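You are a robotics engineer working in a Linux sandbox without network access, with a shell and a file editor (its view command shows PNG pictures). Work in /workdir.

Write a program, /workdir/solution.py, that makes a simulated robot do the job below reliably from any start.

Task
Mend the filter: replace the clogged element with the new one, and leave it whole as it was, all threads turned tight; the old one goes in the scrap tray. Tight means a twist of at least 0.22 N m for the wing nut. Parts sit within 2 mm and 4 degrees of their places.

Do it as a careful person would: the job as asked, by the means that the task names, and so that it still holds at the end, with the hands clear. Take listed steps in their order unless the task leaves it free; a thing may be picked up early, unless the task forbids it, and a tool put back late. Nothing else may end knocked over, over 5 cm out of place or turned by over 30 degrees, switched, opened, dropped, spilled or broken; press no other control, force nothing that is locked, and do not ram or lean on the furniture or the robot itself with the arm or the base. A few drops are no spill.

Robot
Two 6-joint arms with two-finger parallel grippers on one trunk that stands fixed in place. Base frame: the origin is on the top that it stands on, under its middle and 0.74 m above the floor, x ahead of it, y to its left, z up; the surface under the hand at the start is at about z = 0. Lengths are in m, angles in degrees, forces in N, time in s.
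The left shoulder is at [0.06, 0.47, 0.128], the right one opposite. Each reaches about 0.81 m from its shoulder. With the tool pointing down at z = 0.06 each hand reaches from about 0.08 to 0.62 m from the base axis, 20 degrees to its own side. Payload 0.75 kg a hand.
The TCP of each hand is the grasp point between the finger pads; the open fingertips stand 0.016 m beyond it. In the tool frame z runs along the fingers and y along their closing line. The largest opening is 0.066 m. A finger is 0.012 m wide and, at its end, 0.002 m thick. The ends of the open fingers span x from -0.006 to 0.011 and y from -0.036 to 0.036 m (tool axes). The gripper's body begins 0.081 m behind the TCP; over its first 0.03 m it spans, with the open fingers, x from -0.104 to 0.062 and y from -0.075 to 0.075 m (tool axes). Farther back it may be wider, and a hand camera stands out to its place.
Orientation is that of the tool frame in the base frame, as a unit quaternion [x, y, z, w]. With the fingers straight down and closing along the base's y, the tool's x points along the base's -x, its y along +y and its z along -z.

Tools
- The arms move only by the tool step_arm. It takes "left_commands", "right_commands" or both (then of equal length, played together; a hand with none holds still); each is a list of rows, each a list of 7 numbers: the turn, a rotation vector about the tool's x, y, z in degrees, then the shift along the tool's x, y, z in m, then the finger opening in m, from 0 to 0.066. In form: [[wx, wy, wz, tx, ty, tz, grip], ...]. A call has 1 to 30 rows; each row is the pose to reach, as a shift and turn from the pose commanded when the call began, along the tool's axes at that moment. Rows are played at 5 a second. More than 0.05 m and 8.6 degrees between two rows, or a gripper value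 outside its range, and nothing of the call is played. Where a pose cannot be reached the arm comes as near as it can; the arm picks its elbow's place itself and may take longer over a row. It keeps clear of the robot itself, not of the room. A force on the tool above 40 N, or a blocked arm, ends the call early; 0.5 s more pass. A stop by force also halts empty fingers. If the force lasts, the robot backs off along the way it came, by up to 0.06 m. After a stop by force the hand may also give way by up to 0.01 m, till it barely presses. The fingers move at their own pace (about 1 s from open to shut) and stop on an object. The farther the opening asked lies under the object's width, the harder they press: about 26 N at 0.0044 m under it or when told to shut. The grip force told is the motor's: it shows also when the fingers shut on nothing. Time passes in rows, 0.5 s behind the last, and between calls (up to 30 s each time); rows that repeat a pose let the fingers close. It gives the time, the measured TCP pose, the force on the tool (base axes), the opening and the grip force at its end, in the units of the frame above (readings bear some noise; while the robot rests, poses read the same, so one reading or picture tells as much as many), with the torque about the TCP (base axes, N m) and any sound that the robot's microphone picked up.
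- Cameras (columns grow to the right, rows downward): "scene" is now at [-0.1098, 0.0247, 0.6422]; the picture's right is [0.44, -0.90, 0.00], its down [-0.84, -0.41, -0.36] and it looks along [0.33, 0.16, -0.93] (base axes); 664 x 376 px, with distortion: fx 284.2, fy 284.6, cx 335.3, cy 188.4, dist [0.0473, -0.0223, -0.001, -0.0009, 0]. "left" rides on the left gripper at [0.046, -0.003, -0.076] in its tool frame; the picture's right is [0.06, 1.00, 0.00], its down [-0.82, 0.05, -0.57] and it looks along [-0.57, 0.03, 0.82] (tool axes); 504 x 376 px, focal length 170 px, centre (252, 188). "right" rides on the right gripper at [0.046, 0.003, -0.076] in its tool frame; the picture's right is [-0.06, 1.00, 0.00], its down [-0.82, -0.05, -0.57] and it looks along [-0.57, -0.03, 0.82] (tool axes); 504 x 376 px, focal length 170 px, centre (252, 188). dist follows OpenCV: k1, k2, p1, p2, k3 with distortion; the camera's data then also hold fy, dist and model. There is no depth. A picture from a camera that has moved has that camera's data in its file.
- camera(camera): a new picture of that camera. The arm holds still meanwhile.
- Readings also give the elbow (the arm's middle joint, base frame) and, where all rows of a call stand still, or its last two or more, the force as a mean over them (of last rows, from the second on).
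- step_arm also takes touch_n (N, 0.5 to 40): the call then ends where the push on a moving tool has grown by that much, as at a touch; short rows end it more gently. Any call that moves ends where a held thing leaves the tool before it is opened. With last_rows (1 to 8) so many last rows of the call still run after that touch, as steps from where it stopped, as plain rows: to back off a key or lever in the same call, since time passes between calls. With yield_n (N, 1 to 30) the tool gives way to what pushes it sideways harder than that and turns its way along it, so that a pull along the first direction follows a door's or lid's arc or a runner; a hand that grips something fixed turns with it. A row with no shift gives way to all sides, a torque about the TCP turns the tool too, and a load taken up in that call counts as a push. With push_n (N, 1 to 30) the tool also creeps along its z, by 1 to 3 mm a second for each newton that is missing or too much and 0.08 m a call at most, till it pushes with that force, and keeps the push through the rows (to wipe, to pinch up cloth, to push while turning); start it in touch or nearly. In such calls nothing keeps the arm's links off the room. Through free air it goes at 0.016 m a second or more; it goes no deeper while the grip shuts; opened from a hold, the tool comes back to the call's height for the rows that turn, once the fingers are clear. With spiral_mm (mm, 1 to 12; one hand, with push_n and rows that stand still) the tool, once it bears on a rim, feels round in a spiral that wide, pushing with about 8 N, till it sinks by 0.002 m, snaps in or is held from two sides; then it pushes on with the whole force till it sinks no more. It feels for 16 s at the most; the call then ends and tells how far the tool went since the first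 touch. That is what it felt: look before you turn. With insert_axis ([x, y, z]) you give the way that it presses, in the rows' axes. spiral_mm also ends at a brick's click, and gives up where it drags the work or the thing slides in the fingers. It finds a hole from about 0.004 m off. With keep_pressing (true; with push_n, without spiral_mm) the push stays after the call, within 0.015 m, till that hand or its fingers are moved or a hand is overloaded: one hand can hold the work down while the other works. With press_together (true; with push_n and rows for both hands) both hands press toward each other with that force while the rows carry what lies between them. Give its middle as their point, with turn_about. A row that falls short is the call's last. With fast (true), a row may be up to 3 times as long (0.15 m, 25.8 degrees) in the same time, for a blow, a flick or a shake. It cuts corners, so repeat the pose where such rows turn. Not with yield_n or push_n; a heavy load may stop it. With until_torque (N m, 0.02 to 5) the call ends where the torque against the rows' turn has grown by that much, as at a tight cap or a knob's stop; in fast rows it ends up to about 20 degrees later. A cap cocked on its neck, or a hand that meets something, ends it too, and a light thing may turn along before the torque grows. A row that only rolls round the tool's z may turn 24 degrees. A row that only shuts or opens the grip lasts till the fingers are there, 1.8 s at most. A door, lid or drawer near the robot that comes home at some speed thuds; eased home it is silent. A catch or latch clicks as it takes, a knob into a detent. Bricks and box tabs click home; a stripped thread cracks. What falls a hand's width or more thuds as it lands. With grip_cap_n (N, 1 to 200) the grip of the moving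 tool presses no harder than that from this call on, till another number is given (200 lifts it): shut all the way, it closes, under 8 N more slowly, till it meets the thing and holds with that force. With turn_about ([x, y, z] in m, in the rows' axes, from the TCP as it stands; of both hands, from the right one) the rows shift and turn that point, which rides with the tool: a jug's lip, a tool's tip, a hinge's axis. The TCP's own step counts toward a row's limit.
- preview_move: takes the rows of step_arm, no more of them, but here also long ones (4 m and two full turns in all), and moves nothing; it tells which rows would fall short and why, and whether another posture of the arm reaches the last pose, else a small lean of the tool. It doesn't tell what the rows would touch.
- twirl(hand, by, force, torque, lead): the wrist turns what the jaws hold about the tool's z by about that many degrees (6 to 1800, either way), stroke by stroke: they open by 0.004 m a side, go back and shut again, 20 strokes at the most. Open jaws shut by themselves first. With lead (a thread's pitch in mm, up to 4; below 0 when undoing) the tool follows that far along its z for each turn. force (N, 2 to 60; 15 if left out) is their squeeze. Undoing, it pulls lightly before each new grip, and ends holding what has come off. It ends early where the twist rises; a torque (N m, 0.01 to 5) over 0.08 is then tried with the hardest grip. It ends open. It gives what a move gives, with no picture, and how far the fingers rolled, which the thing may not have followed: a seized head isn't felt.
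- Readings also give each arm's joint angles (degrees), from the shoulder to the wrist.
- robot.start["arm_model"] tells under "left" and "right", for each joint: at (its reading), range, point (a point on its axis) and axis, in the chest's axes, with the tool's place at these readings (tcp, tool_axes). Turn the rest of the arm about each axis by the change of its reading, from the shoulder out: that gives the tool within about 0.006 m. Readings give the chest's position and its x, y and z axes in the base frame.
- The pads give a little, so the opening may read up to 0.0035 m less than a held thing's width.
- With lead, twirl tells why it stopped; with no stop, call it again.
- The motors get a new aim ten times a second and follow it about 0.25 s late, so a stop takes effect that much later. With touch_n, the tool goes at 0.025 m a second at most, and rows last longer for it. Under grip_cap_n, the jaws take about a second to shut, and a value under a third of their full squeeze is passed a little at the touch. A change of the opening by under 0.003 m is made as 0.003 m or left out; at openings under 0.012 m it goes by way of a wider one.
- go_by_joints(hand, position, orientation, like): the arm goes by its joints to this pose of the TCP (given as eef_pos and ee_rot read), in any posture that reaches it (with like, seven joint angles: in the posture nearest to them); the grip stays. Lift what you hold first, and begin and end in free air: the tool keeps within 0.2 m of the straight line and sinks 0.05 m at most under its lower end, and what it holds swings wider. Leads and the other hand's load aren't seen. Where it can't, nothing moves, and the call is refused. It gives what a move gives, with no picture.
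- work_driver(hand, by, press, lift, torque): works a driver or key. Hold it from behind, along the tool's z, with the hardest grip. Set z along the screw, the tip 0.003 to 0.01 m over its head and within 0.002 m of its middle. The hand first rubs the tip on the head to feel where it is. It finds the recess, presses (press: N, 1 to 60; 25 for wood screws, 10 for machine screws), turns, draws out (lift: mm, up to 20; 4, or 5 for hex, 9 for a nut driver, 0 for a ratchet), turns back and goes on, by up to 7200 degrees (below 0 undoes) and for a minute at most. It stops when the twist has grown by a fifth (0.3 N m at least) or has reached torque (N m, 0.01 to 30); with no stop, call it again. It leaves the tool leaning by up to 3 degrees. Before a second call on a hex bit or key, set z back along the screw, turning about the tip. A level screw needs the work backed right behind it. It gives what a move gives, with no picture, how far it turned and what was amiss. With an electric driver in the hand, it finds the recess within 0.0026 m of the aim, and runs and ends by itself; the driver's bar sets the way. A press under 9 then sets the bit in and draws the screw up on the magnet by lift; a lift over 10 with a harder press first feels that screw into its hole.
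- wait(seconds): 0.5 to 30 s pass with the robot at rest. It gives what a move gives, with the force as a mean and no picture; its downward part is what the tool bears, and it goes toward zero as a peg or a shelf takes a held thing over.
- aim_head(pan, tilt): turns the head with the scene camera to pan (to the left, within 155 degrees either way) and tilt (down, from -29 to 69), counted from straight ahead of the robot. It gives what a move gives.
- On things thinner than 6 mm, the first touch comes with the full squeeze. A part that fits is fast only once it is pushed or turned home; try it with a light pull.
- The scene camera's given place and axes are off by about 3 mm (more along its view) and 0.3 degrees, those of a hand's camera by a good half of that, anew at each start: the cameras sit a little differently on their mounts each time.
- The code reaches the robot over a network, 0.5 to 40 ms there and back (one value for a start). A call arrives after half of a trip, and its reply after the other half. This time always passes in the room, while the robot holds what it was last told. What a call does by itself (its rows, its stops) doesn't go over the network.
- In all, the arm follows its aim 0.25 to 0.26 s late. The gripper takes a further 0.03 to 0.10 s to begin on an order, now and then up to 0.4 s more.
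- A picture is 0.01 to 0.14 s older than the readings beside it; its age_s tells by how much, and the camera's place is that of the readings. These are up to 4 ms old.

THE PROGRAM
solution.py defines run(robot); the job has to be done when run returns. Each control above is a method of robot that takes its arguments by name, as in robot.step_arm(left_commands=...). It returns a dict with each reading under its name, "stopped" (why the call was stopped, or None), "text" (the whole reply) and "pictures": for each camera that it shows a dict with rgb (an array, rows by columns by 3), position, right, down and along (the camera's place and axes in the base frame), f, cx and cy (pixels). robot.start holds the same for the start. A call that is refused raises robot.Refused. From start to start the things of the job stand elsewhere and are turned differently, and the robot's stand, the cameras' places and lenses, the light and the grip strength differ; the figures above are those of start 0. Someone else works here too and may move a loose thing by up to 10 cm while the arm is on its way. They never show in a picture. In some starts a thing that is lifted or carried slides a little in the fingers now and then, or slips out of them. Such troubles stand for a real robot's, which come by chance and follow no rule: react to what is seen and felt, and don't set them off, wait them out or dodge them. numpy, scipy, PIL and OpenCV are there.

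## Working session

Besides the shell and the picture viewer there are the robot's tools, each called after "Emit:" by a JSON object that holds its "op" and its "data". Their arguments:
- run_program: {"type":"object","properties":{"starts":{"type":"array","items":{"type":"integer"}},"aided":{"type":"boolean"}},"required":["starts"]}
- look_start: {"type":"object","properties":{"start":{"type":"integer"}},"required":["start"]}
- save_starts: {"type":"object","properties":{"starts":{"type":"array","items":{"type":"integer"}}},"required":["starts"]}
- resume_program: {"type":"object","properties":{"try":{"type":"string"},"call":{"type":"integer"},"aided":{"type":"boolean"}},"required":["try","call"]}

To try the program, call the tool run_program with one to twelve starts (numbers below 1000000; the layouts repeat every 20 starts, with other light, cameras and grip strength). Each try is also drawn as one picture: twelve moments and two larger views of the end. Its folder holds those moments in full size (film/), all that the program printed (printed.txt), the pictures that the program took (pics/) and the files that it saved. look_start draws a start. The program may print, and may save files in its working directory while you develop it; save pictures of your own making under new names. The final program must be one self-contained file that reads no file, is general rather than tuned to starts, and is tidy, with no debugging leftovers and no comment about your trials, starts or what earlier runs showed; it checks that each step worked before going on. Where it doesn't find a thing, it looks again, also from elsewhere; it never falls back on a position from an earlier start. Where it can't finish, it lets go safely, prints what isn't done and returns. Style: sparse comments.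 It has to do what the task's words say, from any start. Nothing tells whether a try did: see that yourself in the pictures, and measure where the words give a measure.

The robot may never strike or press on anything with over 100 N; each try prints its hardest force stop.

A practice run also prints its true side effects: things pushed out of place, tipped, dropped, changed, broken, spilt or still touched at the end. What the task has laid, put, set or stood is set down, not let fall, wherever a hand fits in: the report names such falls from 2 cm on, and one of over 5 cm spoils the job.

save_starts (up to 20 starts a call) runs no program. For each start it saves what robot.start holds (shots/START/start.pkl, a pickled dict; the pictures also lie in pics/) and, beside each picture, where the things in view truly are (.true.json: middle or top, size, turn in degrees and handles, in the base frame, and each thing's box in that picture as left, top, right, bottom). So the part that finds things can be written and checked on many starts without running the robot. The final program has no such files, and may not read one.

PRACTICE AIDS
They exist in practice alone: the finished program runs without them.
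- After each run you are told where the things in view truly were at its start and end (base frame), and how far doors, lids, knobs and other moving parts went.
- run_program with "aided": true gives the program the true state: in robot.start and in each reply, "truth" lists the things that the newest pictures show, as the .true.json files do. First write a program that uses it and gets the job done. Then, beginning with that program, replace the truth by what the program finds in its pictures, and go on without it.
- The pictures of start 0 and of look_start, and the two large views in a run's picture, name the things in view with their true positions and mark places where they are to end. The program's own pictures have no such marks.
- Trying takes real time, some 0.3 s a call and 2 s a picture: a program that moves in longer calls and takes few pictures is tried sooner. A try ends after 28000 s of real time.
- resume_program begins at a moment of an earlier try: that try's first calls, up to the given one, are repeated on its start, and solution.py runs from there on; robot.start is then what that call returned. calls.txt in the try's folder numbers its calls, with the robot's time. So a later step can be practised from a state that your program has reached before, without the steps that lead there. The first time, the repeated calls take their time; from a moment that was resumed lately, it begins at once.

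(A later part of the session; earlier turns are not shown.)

View /workdir/z1.png

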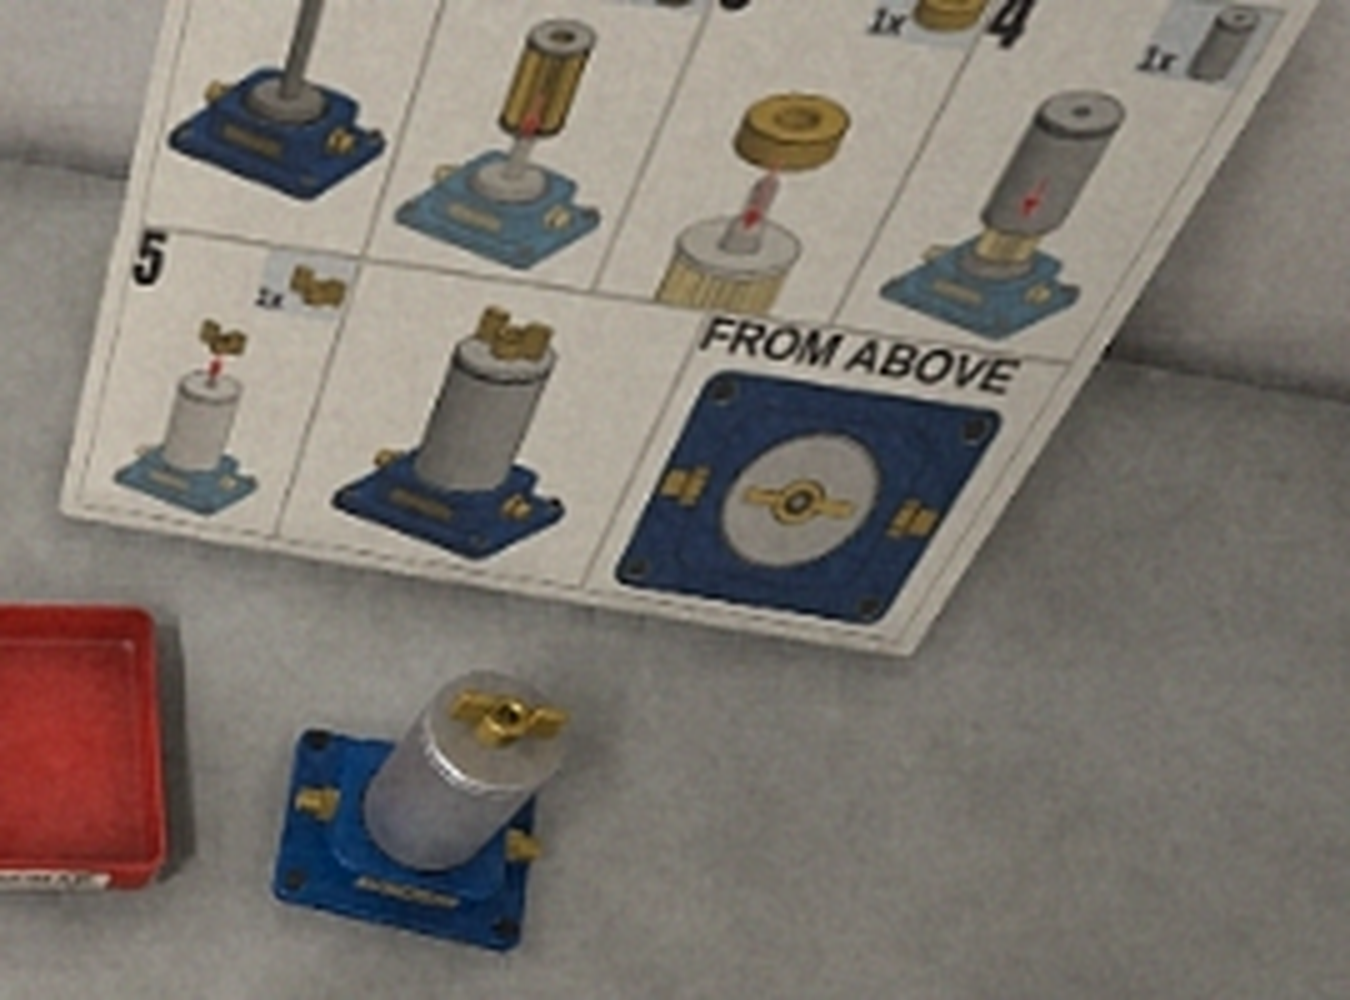

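View /workdir/m2.png

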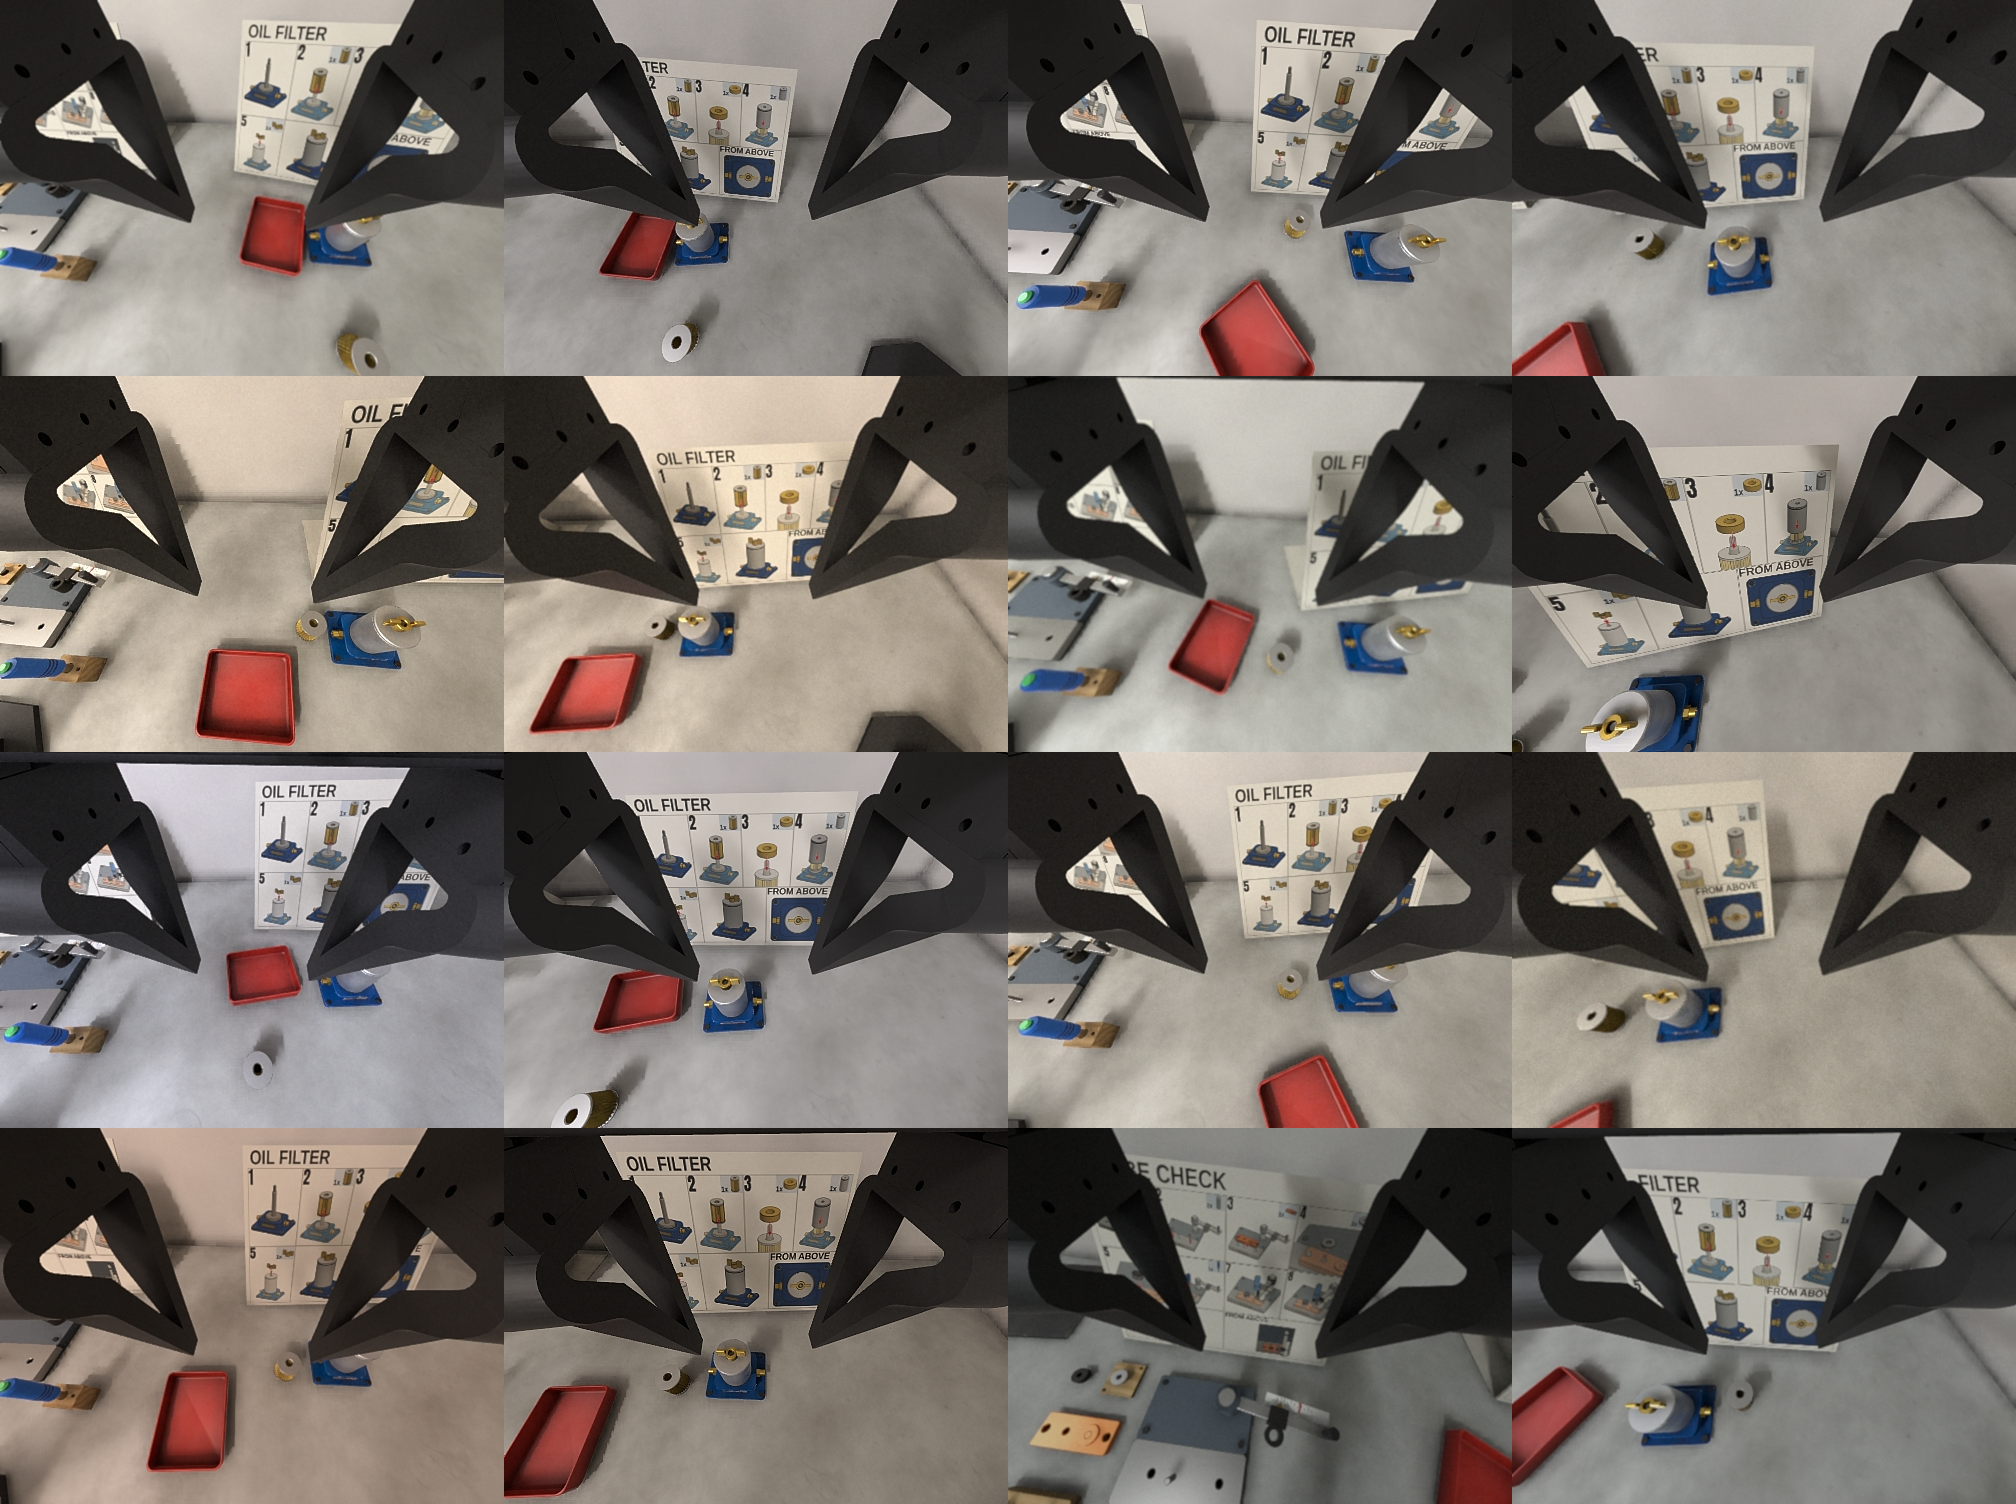

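```bash
mkdir -p /workdir/dev; cd /workdir; cat > dev/explib.py <<'EOF'
import numpy as np, pickle, time, os
from scipy.spatial.transform import Rotation as Rot
np.set_printoptions(precision=4, suppress=True, linewidth=160)
LOG=[]
def down(yaw, pitch=0):
    return Rot.from_euler('z',yaw,degrees=True)*Rot.from_euler('y',-pitch,degrees=True)*Rot.from_quat([0,1,0,0])
class Arm:
    def __init__(s,robot,side):
        s.r=robot; s.side=side; s.take(robot.start,'start'); s.grip=s.w if s.w>0.06 else 0.0
        s.cp=s.p.copy(); s.cR=s.R
    def take(s,o,tag):
        s.o=o; k=s.side
        LOG.append((tag,o))
        if k+'_eef_pos' in o:
            s.p=np.array(o[k+'_eef_pos']); s.R=Rot.from_quat(o[k+'_ee_rot']); s.w=o[k+'_gripper_width']
            s.f=np.array(o[k+'_ft_force']); s.t=np.array(o[k+'_ft_torque']); s.q=np.array(o[k+'_joint angles'])
        return o
    def rows(s,rows,tag='step',**kw):
        return s.take(s.r.step_arm(**{s.side+'_commands':[[float(x) for x in r] for r in rows]},**kw),tag)
    def rel(s,dp,dR=None,grip=None,step=0.03,hold=0,tag='rel',**kw):
        if grip is not None: s.grip=grip
        rv=np.zeros(3) if dR is None else np.degrees(dR.as_rotvec())
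        d=s.cR.inv().apply(dp); rv=s.cR.inv().apply(rv)
        n=int(max(1,np.ceil(np.linalg.norm(d)/step),np.ceil(np.linalg.norm(rv)/7)))
        rows=[list(rv*i/n)+list(d*i/n)+[s.grip] for i in range(1,n+1)]
        rows+=[rows[-1]]*hold
        s.cp=s.cp+dp
        if dR is not None: s.cR=dR*s.cR
        return s.rows(rows,tag,**kw)
    def cmd(s,p,R,**kw):
        return s.rel(np.array(p)-s.cp,R*s.cR.inv(),**kw)
    def go(s,p,R,n=2,**kw):
        for i in range(n):
            s.rel(np.array(p)-s.p,R*s.R.inv(),**kw)
    def show(s,tag=''):
        print(tag,'t',s.o.get('clock'),'p',s.p,'cmd-p',(s.cp-s.p)*1000,'rot err',np.degrees((s.cR*s.R.inv()).as_rotvec()).round(2),'f',s.f,'tq',s.t,'w',s.w,s.o.get(s.side+'_finger_force'),'q',s.q,s.o['stopped'])
    def pic(s,cam=None,tag='pic'):
        return s.take(s.r.camera(camera=cam or s.side),tag)
def truth(o,name):
    for t in o.get('truth',[]):
        if t['name']==name and 'centre' in t: return t
def save():
    pickle.dump(LOG,open('log.pkl','wb'))
EOF
cat > dev/e1.py <<'EOF'
def run(robot):
    try: main(robot)
    finally: save()
def main(robot):
    print(os.getcwd(), os.listdir('.'), [m for m in dir(robot) if not m.startswith('_')])
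    A=Arm(robot,'right')
    c=np.array(truth(robot.start,'wing nut')['centre']); print(c)
    yaw=np.degrees(np.arctan2(c[1]+0.47,c[0]-0.06))
    o=A.cmd([c[0],c[1],0.25],down(yaw)); A.show('a'); print(o['text'], o.keys(), o['pictures'].keys())
    o=A.take(robot.wait(seconds=1),'wait'); A.show('wait'); print(o['text'])
    o=A.pic(); print(o['text'],o.keys())
    for z in [0.22,0.19,0.17]:
        A.cmd([c[0],c[1],z],down(yaw)); A.show('z'); A.pic(); A.show('pic')
    for d in [[1,0,0]]*6+[[-1,0,0]]*6+[[0,1,0]]*6+[[0,-1,0]]*6+[[0,0,1]]*6+[[0,0,-1]]*6:
        A.rel(np.array(d)*0.001); A.show(str(d))
    for y in [0,-45,90]:
        A.cmd([c[0],c[1],0.19],down(y)); A.show('yaw'); A.pic()
    A.pic('scene')
EOF
cat dev/explib.py dev/e1.py > solution.py
```

```text
(no output)
```

Emit:
{"op": "run_program", "data": {"starts": [4], "aided": true}}

```text
start 4: the program ran to its end; ended at 41 s after 52 calls; force stops 0; side effects: none; picture: runs/002_start4/film.png
truly, at the start (base frame, m): new element middle [0.249, 0.005, 0.028], turned 33.0 degrees; filter cover middle [0.31, -0.17, 0.067], turned -90.0 degrees; wing nut middle [0.31, -0.17, 0.116], turned -90.0 degrees; scrap tray top [0.359, -0.039, 0.004], turned -8.0 degrees; swing arm middle [0.373, 0.397, 0.08], turned to 80.0 degrees (shut 0.0, open 80.0); probe slide middle [0.359, 0.382, 0.079], slid to 0.0 (shut 0.0, open 0.042); gauging probe middle [0.22, 0.32, 0.066], turned -90.0 degrees; probe leaflet middle [0.569, 0.49, 0.133], turned -90.0 degrees; copper test workpiece middle [0.31, 0.68, 0.008], turned -90.0 degrees; scrap tray middle [0.359, -0.039, 0.015], turned -8.0 degrees; filter leaflet middle [0.56, -0.039, 0.133], turned -95.0 degrees
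truly, at the end (base frame, m): new element middle [0.249, 0.005, 0.028], turned 33.0 degrees; filter cover middle [0.31, -0.17, 0.067], turned -90.0 degrees; wing nut middle [0.31, -0.17, 0.116], turned -90.0 degrees; scrap tray top [0.359, -0.039, 0.004], turned -8.0 degrees; scrap tray middle [0.359, -0.039, 0.015], turned -8.0 degrees; swing arm middle [0.373, 0.397, 0.08], turned to 80.0 degrees (shut 0.0, open 80.0); probe slide middle [0.359, 0.382, 0.079], slid to 0.0 (shut 0.0, open 0.042); gauging probe middle [0.22, 0.32, 0.066], turned -90.0 degrees; filter leaflet middle [0.56, -0.039, 0.133], turned -95.0 degrees; probe leaflet middle [0.569, 0.49, 0.133], turned -90.0 degrees; copper test workpiece middle [0.31, 0.68, 0.008], turned -90.0 degrees
truly, parts that move: swing arm turns from 0 (shut) to 80 (open) degrees: 80 at the start, 80 to 80 on the way, 80 at the end; probe slide slides from 0 (shut) to 42 (open) mm: 0 at the start, 0 to 0 on the way, 0 at the end
] None
[0, 0, 1] t 26.0 p [ 0.3095 -0.1687  0.1683] cmd-p [ 0.5 -1.3  4.7] rot err [ 0.61 -0.22  0.14] f [ 2.3  3.8 -1.1] tq [ 0.08 -0.11 -0.05] w 0.066 0.1 q [50.5  7.4  0.  92.2 -0.2 81.1  0.3] None
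[0, 0, 1] t 26.7 p [ 0.3091 -0.1693  0.1683] cmd-p [ 0.9 -0.7  5.7] rot err [ 0.66 -0.32 -0.01] f [ 1.3  3.  -1.9] tq [ 0.02 -0.08 -0.06] w 0.066 0.0 q [50.4  7.3  0.  92.2 -0.2 81.3  0.3] None
[0, 0, 1] t 27.4 p [ 0.3087 -0.1698  0.1684] cmd-p [ 1.3 -0.2  6.6] rot err [ 0.86 -0.48  0.04] f [ 0.6  1.1 -2.2] tq [ 0.06 -0.08 -0.03] w 0.066 0.0 q [50.4  7.3  0.  92.2 -0.2 81.4  0.3] None
[0, 0, 1] t 28.2 p [ 0.3085 -0.1706  0.1685] cmd-p [1.5 0.6 7.5] rot err [ 1.06 -0.64 -0.01] f [-1.2 -0.3 -4.8] tq [ 0.01 -0.12 -0.1 ] w 0.066 0.1 q [50.4  7.3  0.  92.2 -0.2 81.7  0.3] None
[0, 0, -1] t 28.9 p [ 0.3086 -0.1705  0.1687] cmd-p [1.4 0.5 6.3] rot err [ 1.01 -0.54 -0.01] f [-2.3 -1.2 -3.1] tq [-0.07 -0.01 -0.06] w 0.066 0.0 q [50.4  7.3  0.  92.2 -0.2 81.7  0.3] None
[0, 0, -1] t 29.6 p [ 0.3089 -0.1701  0.1689] cmd-p [1.1 0.1 5.1] rot err [ 0.86 -0.48 -0.01] f [ 0.7  1.9 -1.5] tq [-0.1   0.03 -0.04] w 0.066 0.0 q [50.4  7.3  0.  92.2 -0.2 81.5  0.3] None
[0, 0, -1] t 30.4 p [ 0.3093 -0.1696  0.1691] cmd-p [ 0.7 -0.4  3.9] rot err [ 0.76 -0.28  0.04] f [ 1.7  1.1 -0.6] tq [-0.07 -0.03 -0.07] w 0.066 0.1 q [50.4  7.3  0.  92.2 -0.2 81.4  0.3] None
[0, 0, -1] t 31.1 p [ 0.3097 -0.1689  0.1693] cmd-p [ 0.3 -1.1  2.7] rot err [ 0.46 -0.17  0.04] f [ 2.1  4.1 -0.1] tq [-0.08  0.02 -0.04] w 0.066 0.0 q [50.4  7.3  0.  92.2 -0.2 81.1  0.2] None
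[0, 0, -1] t 31.8 p [ 0.3098 -0.1688  0.1693] cmd-p [ 0.2 -1.2  1.7] rot err [ 0.46 -0.17  0.14] f [3.4 4.4 1.4] tq [-0.07  0.02 -0.01] w 0.066 0.2 q [50.4  7.3  0.  92.2 -0.2 81.1  0.2] None
[0, 0, -1] t 32.5 p [ 0.3102 -0.1686  0.1692] cmd-p [-0.2 -1.4  0.8] rot err [ 0.41 -0.06  0.04] f [3.4 4.4 2. ] tq [-0.09  0.04 -0.08] w 0.066 0.0 q [50.4  7.3  0.  92.2 -0.2 80.9  0.2] None
yaw t 34.7 p [ 0.3088 -0.1708  0.1809] cmd-p [1.2 0.8 9.1] rot err [ 1.26 -0.57 -0.57] f [-0.5  0.8 -4.5] tq [ 0.03 -0.11  0.06] w 0.066 0.1 q [50.4  7.1  0.  90.2 -0.3 84.1 49.7] None
yaw t 36.6 p [ 0.3097 -0.1701  0.1835] cmd-p [0.3 0.1 6.5] rot err [ 0.95 -0.39 -0.59] f [ 2.5  3.9 -0.3] tq [-0.13  0.02  0.04] w 0.066 0.0 q [50.4  7.   0.  89.8 -0.3 84.2 94.7] None
yaw t 41.3 p [ 0.3095 -0.1706  0.1848] cmd-p [0.5 0.6 5.2] rot err [ 0.97 -0.49  0.16] f [-0.2  0.1 -2.4] tq [ 0.15 -0.06 -0.12] w 0.066 0.1 q [ 50.3   7.    0.   89.6  -0.3  84.5 -39.4] None
```

```bash
cd /workdir/runs/002_start4; ls . pics; head -c 9000 printed.txt; head -5 calls.txt
```

```text
.:
calls.txt
film
film.png
log.pkl
pics
printed.txt
solution.py

pics:
000_left.json
000_left.png
000_right.json
000_right.png
000_scene.json
000_scene.png
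003_right.json
003_right.png
005_right.json
005_right.png
008_right.json
008_right.png
010_right.json
010_right.png
053_right.json
053_right.png
056_right.json
056_right.png
058_right.json
058_right.png
059_scene.json
059_scene.png
/workdir/runs/002_start4 ['.link', 'solution.py', 'printed.txt', 'pics'] ['Refused', 'start']
[ 0.31  -0.17   0.116]
a t 2.2 p [ 0.3111 -0.1713  0.2535] cmd-p [-1.1  1.3 -3.5] rot err [-0.35  0.47  0.91] f [ 1.2 -0.9  2.7] tq [-0.03  0.07 -0.09] w 0.066 0.0 q [50.1  5.9  0.  77.8 -0.2 95.8  0.7] None
clock: 2.2
left_eef_pos: [0.2999, 0.4699, 0.3233]
left_ee_rot: [0.0, 1.0, 0.003, -0.009]
left_ft_force: [0.6, 0.8, 0.4]
left_ft_torque: [-0.01, 0.03, -0.06]
left_gripper_width: 0.066
left_finger_force: 0.0
left_joint angles: [0.3, -19.1, 0.0, 91.3, -0.3, 108.9, 0.2]
left_elbow: [0.0178, 0.4701, 0.431]
right_eef_pos: [0.3111, -0.1713, 0.2535]
right_ee_rot: [-0.417, 0.909, 0.001, 0.005]
right_ft_force: [1.2, -0.9, 2.7]
right_ft_torque: [-0.03, 0.07, -0.09]
right_gripper_width: 0.066
right_finger_force: 0.0
right_joint angles: [50.1, 5.9, 0.0, 77.8, -0.2, 95.8, 0.7]
right_elbow: [0.118, -0.401, 0.42]
right joints allow a turn about the tool's z of: [170.0, -170.0]
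chest position: [-0.0, 0.0, 0.128]
chest axes: [[1.0, 0.0, 0.0], [0.0, 1.0, 0.0], [0.0, 0.0, 1.0]]
head pan, tilt: [15.3, 68.5] dict_keys(['stopped', 'text', 'clock', 'left_eef_pos', 'left_ee_rot', 'left_ft_force', 'left_ft_torque', 'left_gripper_width', 'left_finger_force', 'left_joint angles', 'left_elbow', 'right_eef_pos', 'right_ee_rot', 'right_ft_force', 'right_ft_torque', 'right_gripper_width', 'right_finger_force', 'right_joint angles', 'right_elbow', "right joints allow a turn about the tool's z of", 'chest position', 'chest axes', 'head pan, tilt', 'truth', 'pictures']) dict_keys([])
wait t 3.7 p [ 0.3113 -0.1708  0.2526] cmd-p [-1.3  0.8 -2.6] rot err [-0.4   0.57  0.8 ] f [ 0.3 -0.5  2.4] tq [-0.02  0.11 -0.06] w 0.066 0.1 q [50.1  6.   0.  77.8 -0.3 95.7  0.6] None
clock: 3.7
left_eef_pos: [0.2999, 0.4698, 0.3233]
left_ee_rot: [0.0, 1.0, 0.003, -0.009]
left_ft_force: [0.7, 0.6, 0.7]
left_mean force: [0.38, 0.85, 0.55]
left_ft_torque: [-0.04, 0.09, -0.06]
left_gripper_width: 0.066
left_finger_force: 0.1
left_joint angles: [0.3, -19.1, 0.0, 91.3, -0.3, 108.9, 0.2]
left_elbow: [0.0178, 0.4701, 0.431]
right_eef_pos: [0.3113, -0.1708, 0.2526]
right_ee_rot: [-0.418, 0.909, 0.001, 0.006]
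right_ft_force: [0.3, -0.5, 2.4]
right_mean force: [-0.13, -0.6, 2.4]
right_ft_torque: [-0.02, 0.11, -0.06]
right_gripper_width: 0.066
right_finger_force: 0.1
right_joint angles: [50.1, 6.0, 0.0, 77.8, -0.3, 95.7, 0.6]
right_elbow: [0.1179, -0.3999, 0.4199]
chest position: [-0.0, 0.0, 0.128]
chest axes: [[1.0, 0.0, 0.0], [0.0, 1.0, 0.0], [0.0, 0.0, 1.0]]
head pan, tilt: [15.3, 68.5]
taken dict_keys(['stopped', 'text', 'taken', 'truth', 'pictures'])
z t 4.6 p [ 0.312  -0.1704  0.2222] cmd-p [-2.   0.4 -2.2] rot err [0.01 0.26 0.14] f [2.6 2.8 2. ] tq [-0.12 -0.01 -0.07] w 0.066 0.1 q [50.1  6.   0.  83.6 -0.2 90.1  0. ] None
pic t None p [ 0.312  -0.1704  0.2222] cmd-p [-2.   0.4 -2.2] rot err [0.01 0.26 0.14] f [2.6 2.8 2. ] tq [-0.12 -0.01 -0.07] w 0.066 None q [50.1  6.   0.  83.6 -0.2 90.1  0. ] None
z t 5.6 p [ 0.312  -0.1708  0.1939] cmd-p [-2.   0.8 -3.9] rot err [-0.24  0.52  0.14] f [2.3 1.9 2.8] tq [-0.08 -0.03 -0.06] w 0.066 0.1 q [50.   6.   0.  89.  -0.2 84.5  0. ] None
pic t None p [ 0.312  -0.1708  0.1939] cmd-p [-2.   0.8 -3.9] rot err [-0.24  0.52  0.14] f [2.3 1.9 2.8] tq [-0.08 -0.03 -0.06] w 0.066 None q [50.   6.   0.  89.  -0.2 84.5  0. ] None
z t 6.3 p [ 0.3119 -0.171   0.1746] cmd-p [-1.9  1.  -4.6] rot err [-0.35  0.47  0.14] f [1.7 0.7 2.6] tq [-0.07 -0.02 -0.05] w 0.066 0.2 q [50.   6.3  0.  92.4 -0.2 80.7  0. ] None
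pic t None p [ 0.3119 -0.171   0.1746] cmd-p [-1.9  1.  -4.6] rot err [-0.35  0.47  0.14] f [1.7 0.7 2.6] tq [-0.07 -0.02 -0.05] w 0.066 None q [50.   6.3  0.  92.4 -0.2 80.7  0. ] None
[1, 0, 0] t 7.1 p [ 0.3118 -0.1709  0.1723] cmd-p [-0.8  0.9 -2.3] rot err [-0.15  0.31  0.14] f [-0.4 -1.1  0.8] tq [-0.11  0.   -0.04] w 0.066 0.0 q [50.   6.6  0.  92.5 -0.2 80.6  0. ] None
[1, 0, 0] t 7.8 p [ 0.3118 -0.1709  0.1713] cmd-p [ 0.2  0.9 -1.3] rot err [0.01 0.26 0.04] f [-2.8 -1.3  0. ] tq [ 0.   -0.09 -0.04] w 0.066 0.0 q [50.   6.7  0.  92.5 -0.2 80.6 -0.2] None
[1, 0, 0] t 8.6 p [ 0.3118 -0.1713  0.1707] cmd-p [ 1.2  1.3 -0.7] rot err [0.06 0.15 0.04] f [-3.4 -2.9 -0.4] tq [-0.04 -0.07  0.02] w 0.066 0.0 q [50.   6.8  0.  92.5 -0.2 80.8 -0.2] None
[1, 0, 0] t 9.3 p [ 0.3117 -0.1714  0.1697] cmd-p [2.3 1.4 0.3] rot err [ 0.26 -0.01  0.04] f [-5.4 -5.1 -3. ] tq [-0.01 -0.11 -0.05] w 0.066 0.1 q [50.   7.   0.  92.5 -0.2 80.8 -0.2] None
[1, 0, 0] t 10.0 p [ 0.3125 -0.1715  0.1692] cmd-p [2.5 1.5 0.8] rot err [ 0.41 -0.06  0.14] f [-6.4 -5.3 -3. ] tq [-0.03 -0.08 -0.07] w 0.066 0.1 q [49.9  7.1  0.  92.4 -0.2 80.9 -0.2] None
[1, 0, 0] t 10.7 p [ 0.3135 -0.1719  0.1692] cmd-p [2.5 1.9 0.8] rot err [ 0.41 -0.06  0.14] f [-5.6 -7.  -3.7] tq [ 0.04 -0.11 -0.05] w 0.066 0.1 q [49.7  7.2  0.  92.2 -0.2 80.9 -0.4] None
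[-1, 0, 0] t 11.5 p [ 0.3136 -0.1718  0.1691] cmd-p [1.4 1.8 0.9] rot err [ 0.41 -0.06  0.14] f [-4.5 -5.5 -1.7] tq [-0.11 -0.03 -0.04] w 0.066 0.1 q [49.7  7.2  0.  92.2 -0.2 80.9 -0.4] None
[-1, 0, 0] t 12.2 p [ 0.3137 -0.1717  0.1692] cmd-p [0.3 1.7 0.8] rot err [ 0.41 -0.06  0.14] f [-4.5 -3.6 -2.2] tq [ 0.02 -0.04 -0.02] w 0.066 0.1 q [49.7  7.3  0.  92.2 -0.2 80.9 -0.4] None
[-1, 0, 0] t 12.9 p [ 0.3137 -0.1717  0.1692] cmd-p [-0.7  1.7  0.8] rot err [ 0.41 -0.06  0.14] f [-0.7 -1.   0.1] tq [-0.11 -0.01  0.05] w 0.066 0.0 q [49.7  7.3  0.  92.1 -0.2 80.9 -0.4] None
[-1, 0, 0] t 13.7 p [ 0.3141 -0.171   0.1694] cmd-p [-2.1  1.   0.6] rot err [ 0.26 -0.01  0.14] f [2.3 2.9 2.1] tq [-0.14  0.02  0.06] w 0.066 0.1 q [49.7  7.3  0.  92.2 -0.2 80.8 -0.4] None
[-1, 0, 0] t 14.4 p [ 0.3136 -0.1706  0.1693] cmd-p [-2.6  0.6  0.7] rot err [ 0.26 -0.01  0.14] f [2.7 3.  2. ] tq [-0.12  0.03  0.08] w 0.066 0.1 q [49.8  7.3  0.  92.2 -0.2 80.8 -0.2] None
[-1, 0, 0] t 15.1 p [ 0.3134 -0.1708  0.1691] cmd-p [-3.4  0.8  0.9] rot err [ 0.26 -0.01  0.14] f [2.4 3.2 1.8] tq [-0.08  0.03  0.11] w 0.066 0.1 q [49.8  7.3  0.  92.2 -0.2 80.8 -0.2] None
[0, 1, 0] t 15.8 p [ 0.313  -0.1703  0.1692] cmd-p [-3.   1.3  0.8] rot err [ 0.26 -0.01  0.14] f [1.3 0.6 0.2] tq [ 0.05 -0.11  0.12] w 0.066 0.1 q [49.9  7.3  0.  92.2 -0.2 80.8 -0.1] None
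[0, 1, 0] t 16.6 p [ 0.3122 -0.1699  0.1691] cmd-p [-2.2  1.9  0.9] rot err [ 0.26 -0.01  0.14] f [ 1.8  0.5 -0.2] tq [ 0.03 -0.08  0.08] w 0.066 0.1 q [50.1  7.3  0.  92.2 -0.2 80.8  0. ] None
[0, 1, 0] t 17.3 p [ 0.3112 -0.1692  0.169 ] cmd-p [-1.2  2.2  1. ] rot err [ 0.41 -0.06  0.14] f [-1.  -2.6 -1.1] tq [ 0.02 -0.1   0.07] w 0.066 0.0 q [50.2  7.3  0.  92.2 -0.2 80.9  0.1] None
[0, 1, 0] t 18.0 p [ 0.3112 -0.1692  0.169 ] cmd-p [-1.2  3.2  1. ] rot err [ 0.41 -0.06  0.14] f [-4.  -5.2 -2. ] tq [-0.01  0.    0.07] w 0.066 0.2 q [50.2  7.3  0.  92.2 -0.2 80.9  0.1] None
[0, 1, 0] t 18.7 p [ 0.3109 -0.1686  0.1692] cmd-p [-0.9  3.6  0.8] rot err [ 0.41 -0.06  0.14] f [-5.3 -7.4 -3.2] tq [ 0.04 -0.1   0.09] w 0.066 0.0 q [50.4  7.3  0.  92.  -0.2 81.   0.2] None
[0, 1, 0] t 19.5 p [ 0.3102 -0.1675  0.1692] cmd-p [-0.2  3.5  0.8] rot err [ 0.41 -0.06  0.14] f [-4.5 -6.8 -1.8] tq [-0.09  0.02  0.09] w 0.066 0.1 q [50.5  7.4  0.  92.  -0.2 81.   0.4] None
[0, -1, 0] t 20.2 p [ 0.3102 -0.1674  0.1693] cmd-p [-0.2  2.4  0.7] rot err [ 0.41 -0.06  0.04] f [-4.3 -6.2 -2.9] tq [ 0.04 -0.04  0.02] w 0.066 0.0 q [50.5  7.4  0.  92.  -0.2 81.   0.4] None
[0, -1, 0] t 20.9 p [ 0.3102 -0.1673  0.1693] cmd-p [-0.2  1.3  0.7] rot err [ 0.41 -0.06  0.04] f [-1.9 -4.2 -2.2] tq [ 0.01 -0.05  0.05] w 0.066 0.0 q [50.5  7.4  0.  92.  -0.2 81.   0.4] None
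[0, -1, 0] t 21.6 p [ 0.3104 -0.1671  0.1694] cmd-p [-0.4  0.1  0.6] rot err [ 0.26 -0.01  0.04] f [-0.4 -0.3  0.2] tq [-0.09  0.01 -0.05] w 0.066 0.1 q [50.5  7.4  0.  92.  -0.2 80.9  0.4] None
[0, -1, 0] t 22.4 p [ 0.3104 -0.1672  0.1691] cmd-p [-0.4 -0.8  0.9] rot err [ 0.26 -0.01  0.04] f [3.2 2.7 2.2] tq [-0.13  0.02 -0.04] w 0.066 0.1 q [50.5  7.4  0.  92.  -0.2 80.8  0.4] None
[0, -1, 0] t 23.1 p [ 0.3104 -0.1673  0.1691] cmd-p [-0.4 -1.7  0.9] rot err [ 0.26 -0.01  0.04] f [1.4 4.6 1.1] tq [ 0.04 -0.08 -0.11] w 0.066 0.1 q [50.5  7.4  0.  92.  -0.2 80.8  0.4] None
[0, -1, 0] t 23.8 p [ 0.31   -0.1677  0.1682] cmd-p [ 0.  -2.3  1.8] rot err [ 0.41 -0.06  0.04] f [5.5 6.5 2. ] tq [-0.04  0.01 -0.04] w 0.066 0.1 q [50.5  7.4  0.  92.2 -0.2 80.8  0.3] None
[0, 0, 1] t 24.5 p [ 0.3099 -0.1678  0.1682] cmd-p [ 0.1 -2.2  2.8] rot err [ 0.41 -0.06  0.04] f [4.4 7.1 2. ] tq [-0.06 -0.02 -0.11] w 0.066 0.0 q [50.5  7.4  0.  92.2 -0.2 80.8  0.3] None
[0, 0, 1] t 25.3 p [ 0.3097 -0.1681  0.1682] cmd-p [ 0.3 -1.9  3.8] rot err [ 0.46 -0.17  0.04] f [2.8 3.9 0.8] tq [-0.01 -0.1  -0.07] w 0.066 0.1 q [50.5  7.4  0.  92.2 -0.2 80.9  0.3] None
[0, 0, 1] t 26.0 p [ 0.3095 -0.1687  0.1683] cmd-p [ 0.5 -1.3  4.7] rot err [ 0.61 -0.22  0.14] f [ 2.3  3.8 -1.1] tq [ 0.08 -0.11 -0.05] w 0.066 0.1 q [50.5  7.4  0.  92.2 -0.2 81.1  0.3] None
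[0, 0, 1] t 26.7 p [ 0.3091 -0.1693  0.1683] cmd-p [ 0.9 -0.7  5.7]1 2.2 s step_arm
2 3.7 s wait
3 3.7 s camera
4 4.6 s step_arm
5 4.7 s camera
```

```bash
cd /workdir; cat > dev/mont.py <<'EOF'
import sys
from PIL import Image, ImageDraw
def mont(files,out='/workdir/v.png',cols=3,scale=1.0,crop=None,labels=None):
    ims=[Image.open(f).convert('RGB') if isinstance(f,str) else Image.fromarray(f) for f in files]
    if crop: ims=[i.crop(crop) for i in ims]
    ims=[i.resize((int(i.width*scale),int(i.height*scale)),Image.LANCZOS) for i in ims]
    w=max(i.width for i in ims); h=max(i.height for i in ims)
    cols=min(cols,len(ims))
    W=Image.new('RGB',(w*cols,h*((len(ims)+cols-1)//cols)))
    for k,i in enumerate(ims):
        l=labels[k] if labels else (files[k].split('/')[-1] if isinstance(files[k],str) else str(k))
        ImageDraw.Draw(i).text((3,3),l,fill=(255,255,0))
        W.paste(i,(w*(k%cols),h*(k//cols)))
    W.save(out)
if __name__=='__main__':
    mont(sys.argv[3:],cols=int(sys.argv[1]),scale=float(sys.argv[2]))
EOF
cd runs/002_start4/pics; python3 /workdir/dev/mont.py 3 1.2 003_right.png 008_right.png 010_right.png 053_right.png 056_right.png 058_right.png
```

```text
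(no output)
```

View /workdir/v.png

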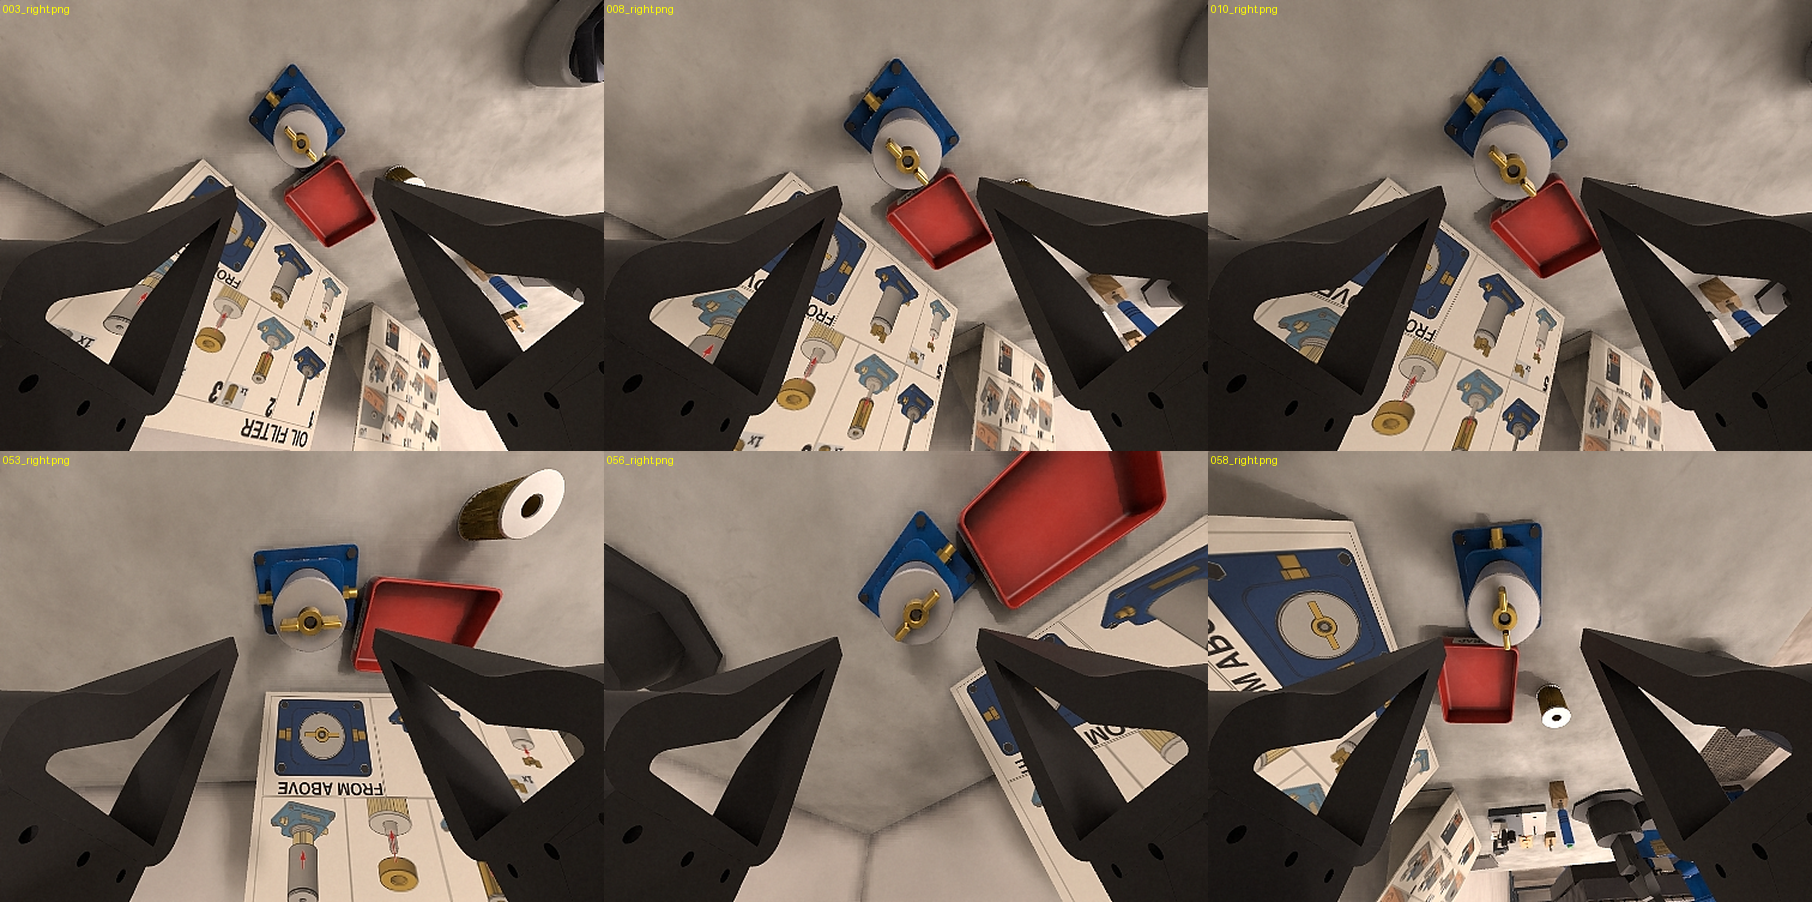

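```bash
cd /workdir; cat > dev/vis.py <<'EOF'
import numpy as np, cv2, pickle, json, glob, sys
sys.path.insert(0,'/workdir/dev')
from mont import mont
from scipy.spatial.transform import Rotation as Rot
from scipy.optimize import least_squares
np.set_printoptions(precision=4, suppress=True, linewidth=160)
def proj(pic,P):
    d=np.asarray(P)-pic['position']
    x,y,z=d@pic['right'],d@pic['down'],d@pic['along']
    x=x/z;y=y/z
    if 'dist' in pic:
        k1,k2,p1,p2,k3=pic['dist']; r=x*x+y*y; g=1+k1*r+k2*r*r+k3*r**3
        x,y=x*g+2*p1*x*y+p2*(r+2*x*x),y*g+p1*(r+2*y*y)+2*p2*x*y
    return np.stack([pic['cx']+pic['f']*x,pic['cy']+pic.get('fy',pic['f'])*y],-1)
def circ(c,r,n=48):
    a=np.linspace(0,2*np.pi,n,endpoint=False)
    return np.array(c)+r*np.stack([np.cos(a),np.sin(a),0*a],1)
def zoom(rgb,box,s,pts=None,grid=0):
    x0,y0,x1,y1=box
    im=cv2.resize(np.ascontiguousarray(rgb[y0:y1,x0:x1]),None,fx=s,fy=s,interpolation=cv2.INTER_CUBIC)
    cols=[(0,255,0),(255,0,255),(0,255,255),(255,255,0),(255,0,0)]
    for k,P in enumerate(pts or []):
        for u,v in P:
            if np.isfinite(u) and abs(u)<5000 and abs(v)<5000: cv2.circle(im,(int(round((u-x0+.5)*s-.5)),int(round((v-y0+.5)*s-.5))),1,cols[k%5],-1)
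    if grid:
        for x in range(-(-x0//grid)*grid,x1,grid):
            cv2.line(im,(int((x-x0+.5)*s),0),(int((x-x0+.5)*s),8),(255,255,0));cv2.putText(im,str(x),(int((x-x0+.5)*s)-10,20),0,.35,(255,255,0))
        for y in range(-(-y0//grid)*grid,y1,grid):
            cv2.line(im,(0,int((y-y0+.5)*s)),(8,int((y-y0+.5)*s)),(255,255,0));cv2.putText(im,str(y),(10,int((y-y0+.5)*s)+4),0,.35,(255,255,0))
    return im
def loadpics(run,cam='right'):
    L=pickle.load(open(run+'/log.pkl','rb')); out=[]; last=None
    for tag,o in L:
        if 'right_eef_pos' in o: last=o
        if cam in o['pictures']: out.append((tag,o['pictures'][cam],last,o))
    return out
EOF
cat > /tmp/a.py <<'EOF'
from vis import *
P=loadpics('runs/002_start4')
ims=[]
for i in [4,5,6,7]:
    p=P[i][1]
    ims.append(zoom(p['rgb'],(190,40,330,180),6,[proj(p,circ([.31,-.17,.106],.028)),proj(p,circ([.31,-.17,.028],.028))],10))
mont(ims,cols=2)
EOF
PYTHONPATH=dev python3 /tmp/a.py
```

```text
Traceback (most recent call last):
  File "/tmp/a.py", line 1, in <module>
    from vis import *
  File "/workdir/dev/vis.py", line 1, in <module>
    import numpy as np, cv2, pickle, json, glob, sys
ModuleNotFoundError: No module named 'cv2'
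```

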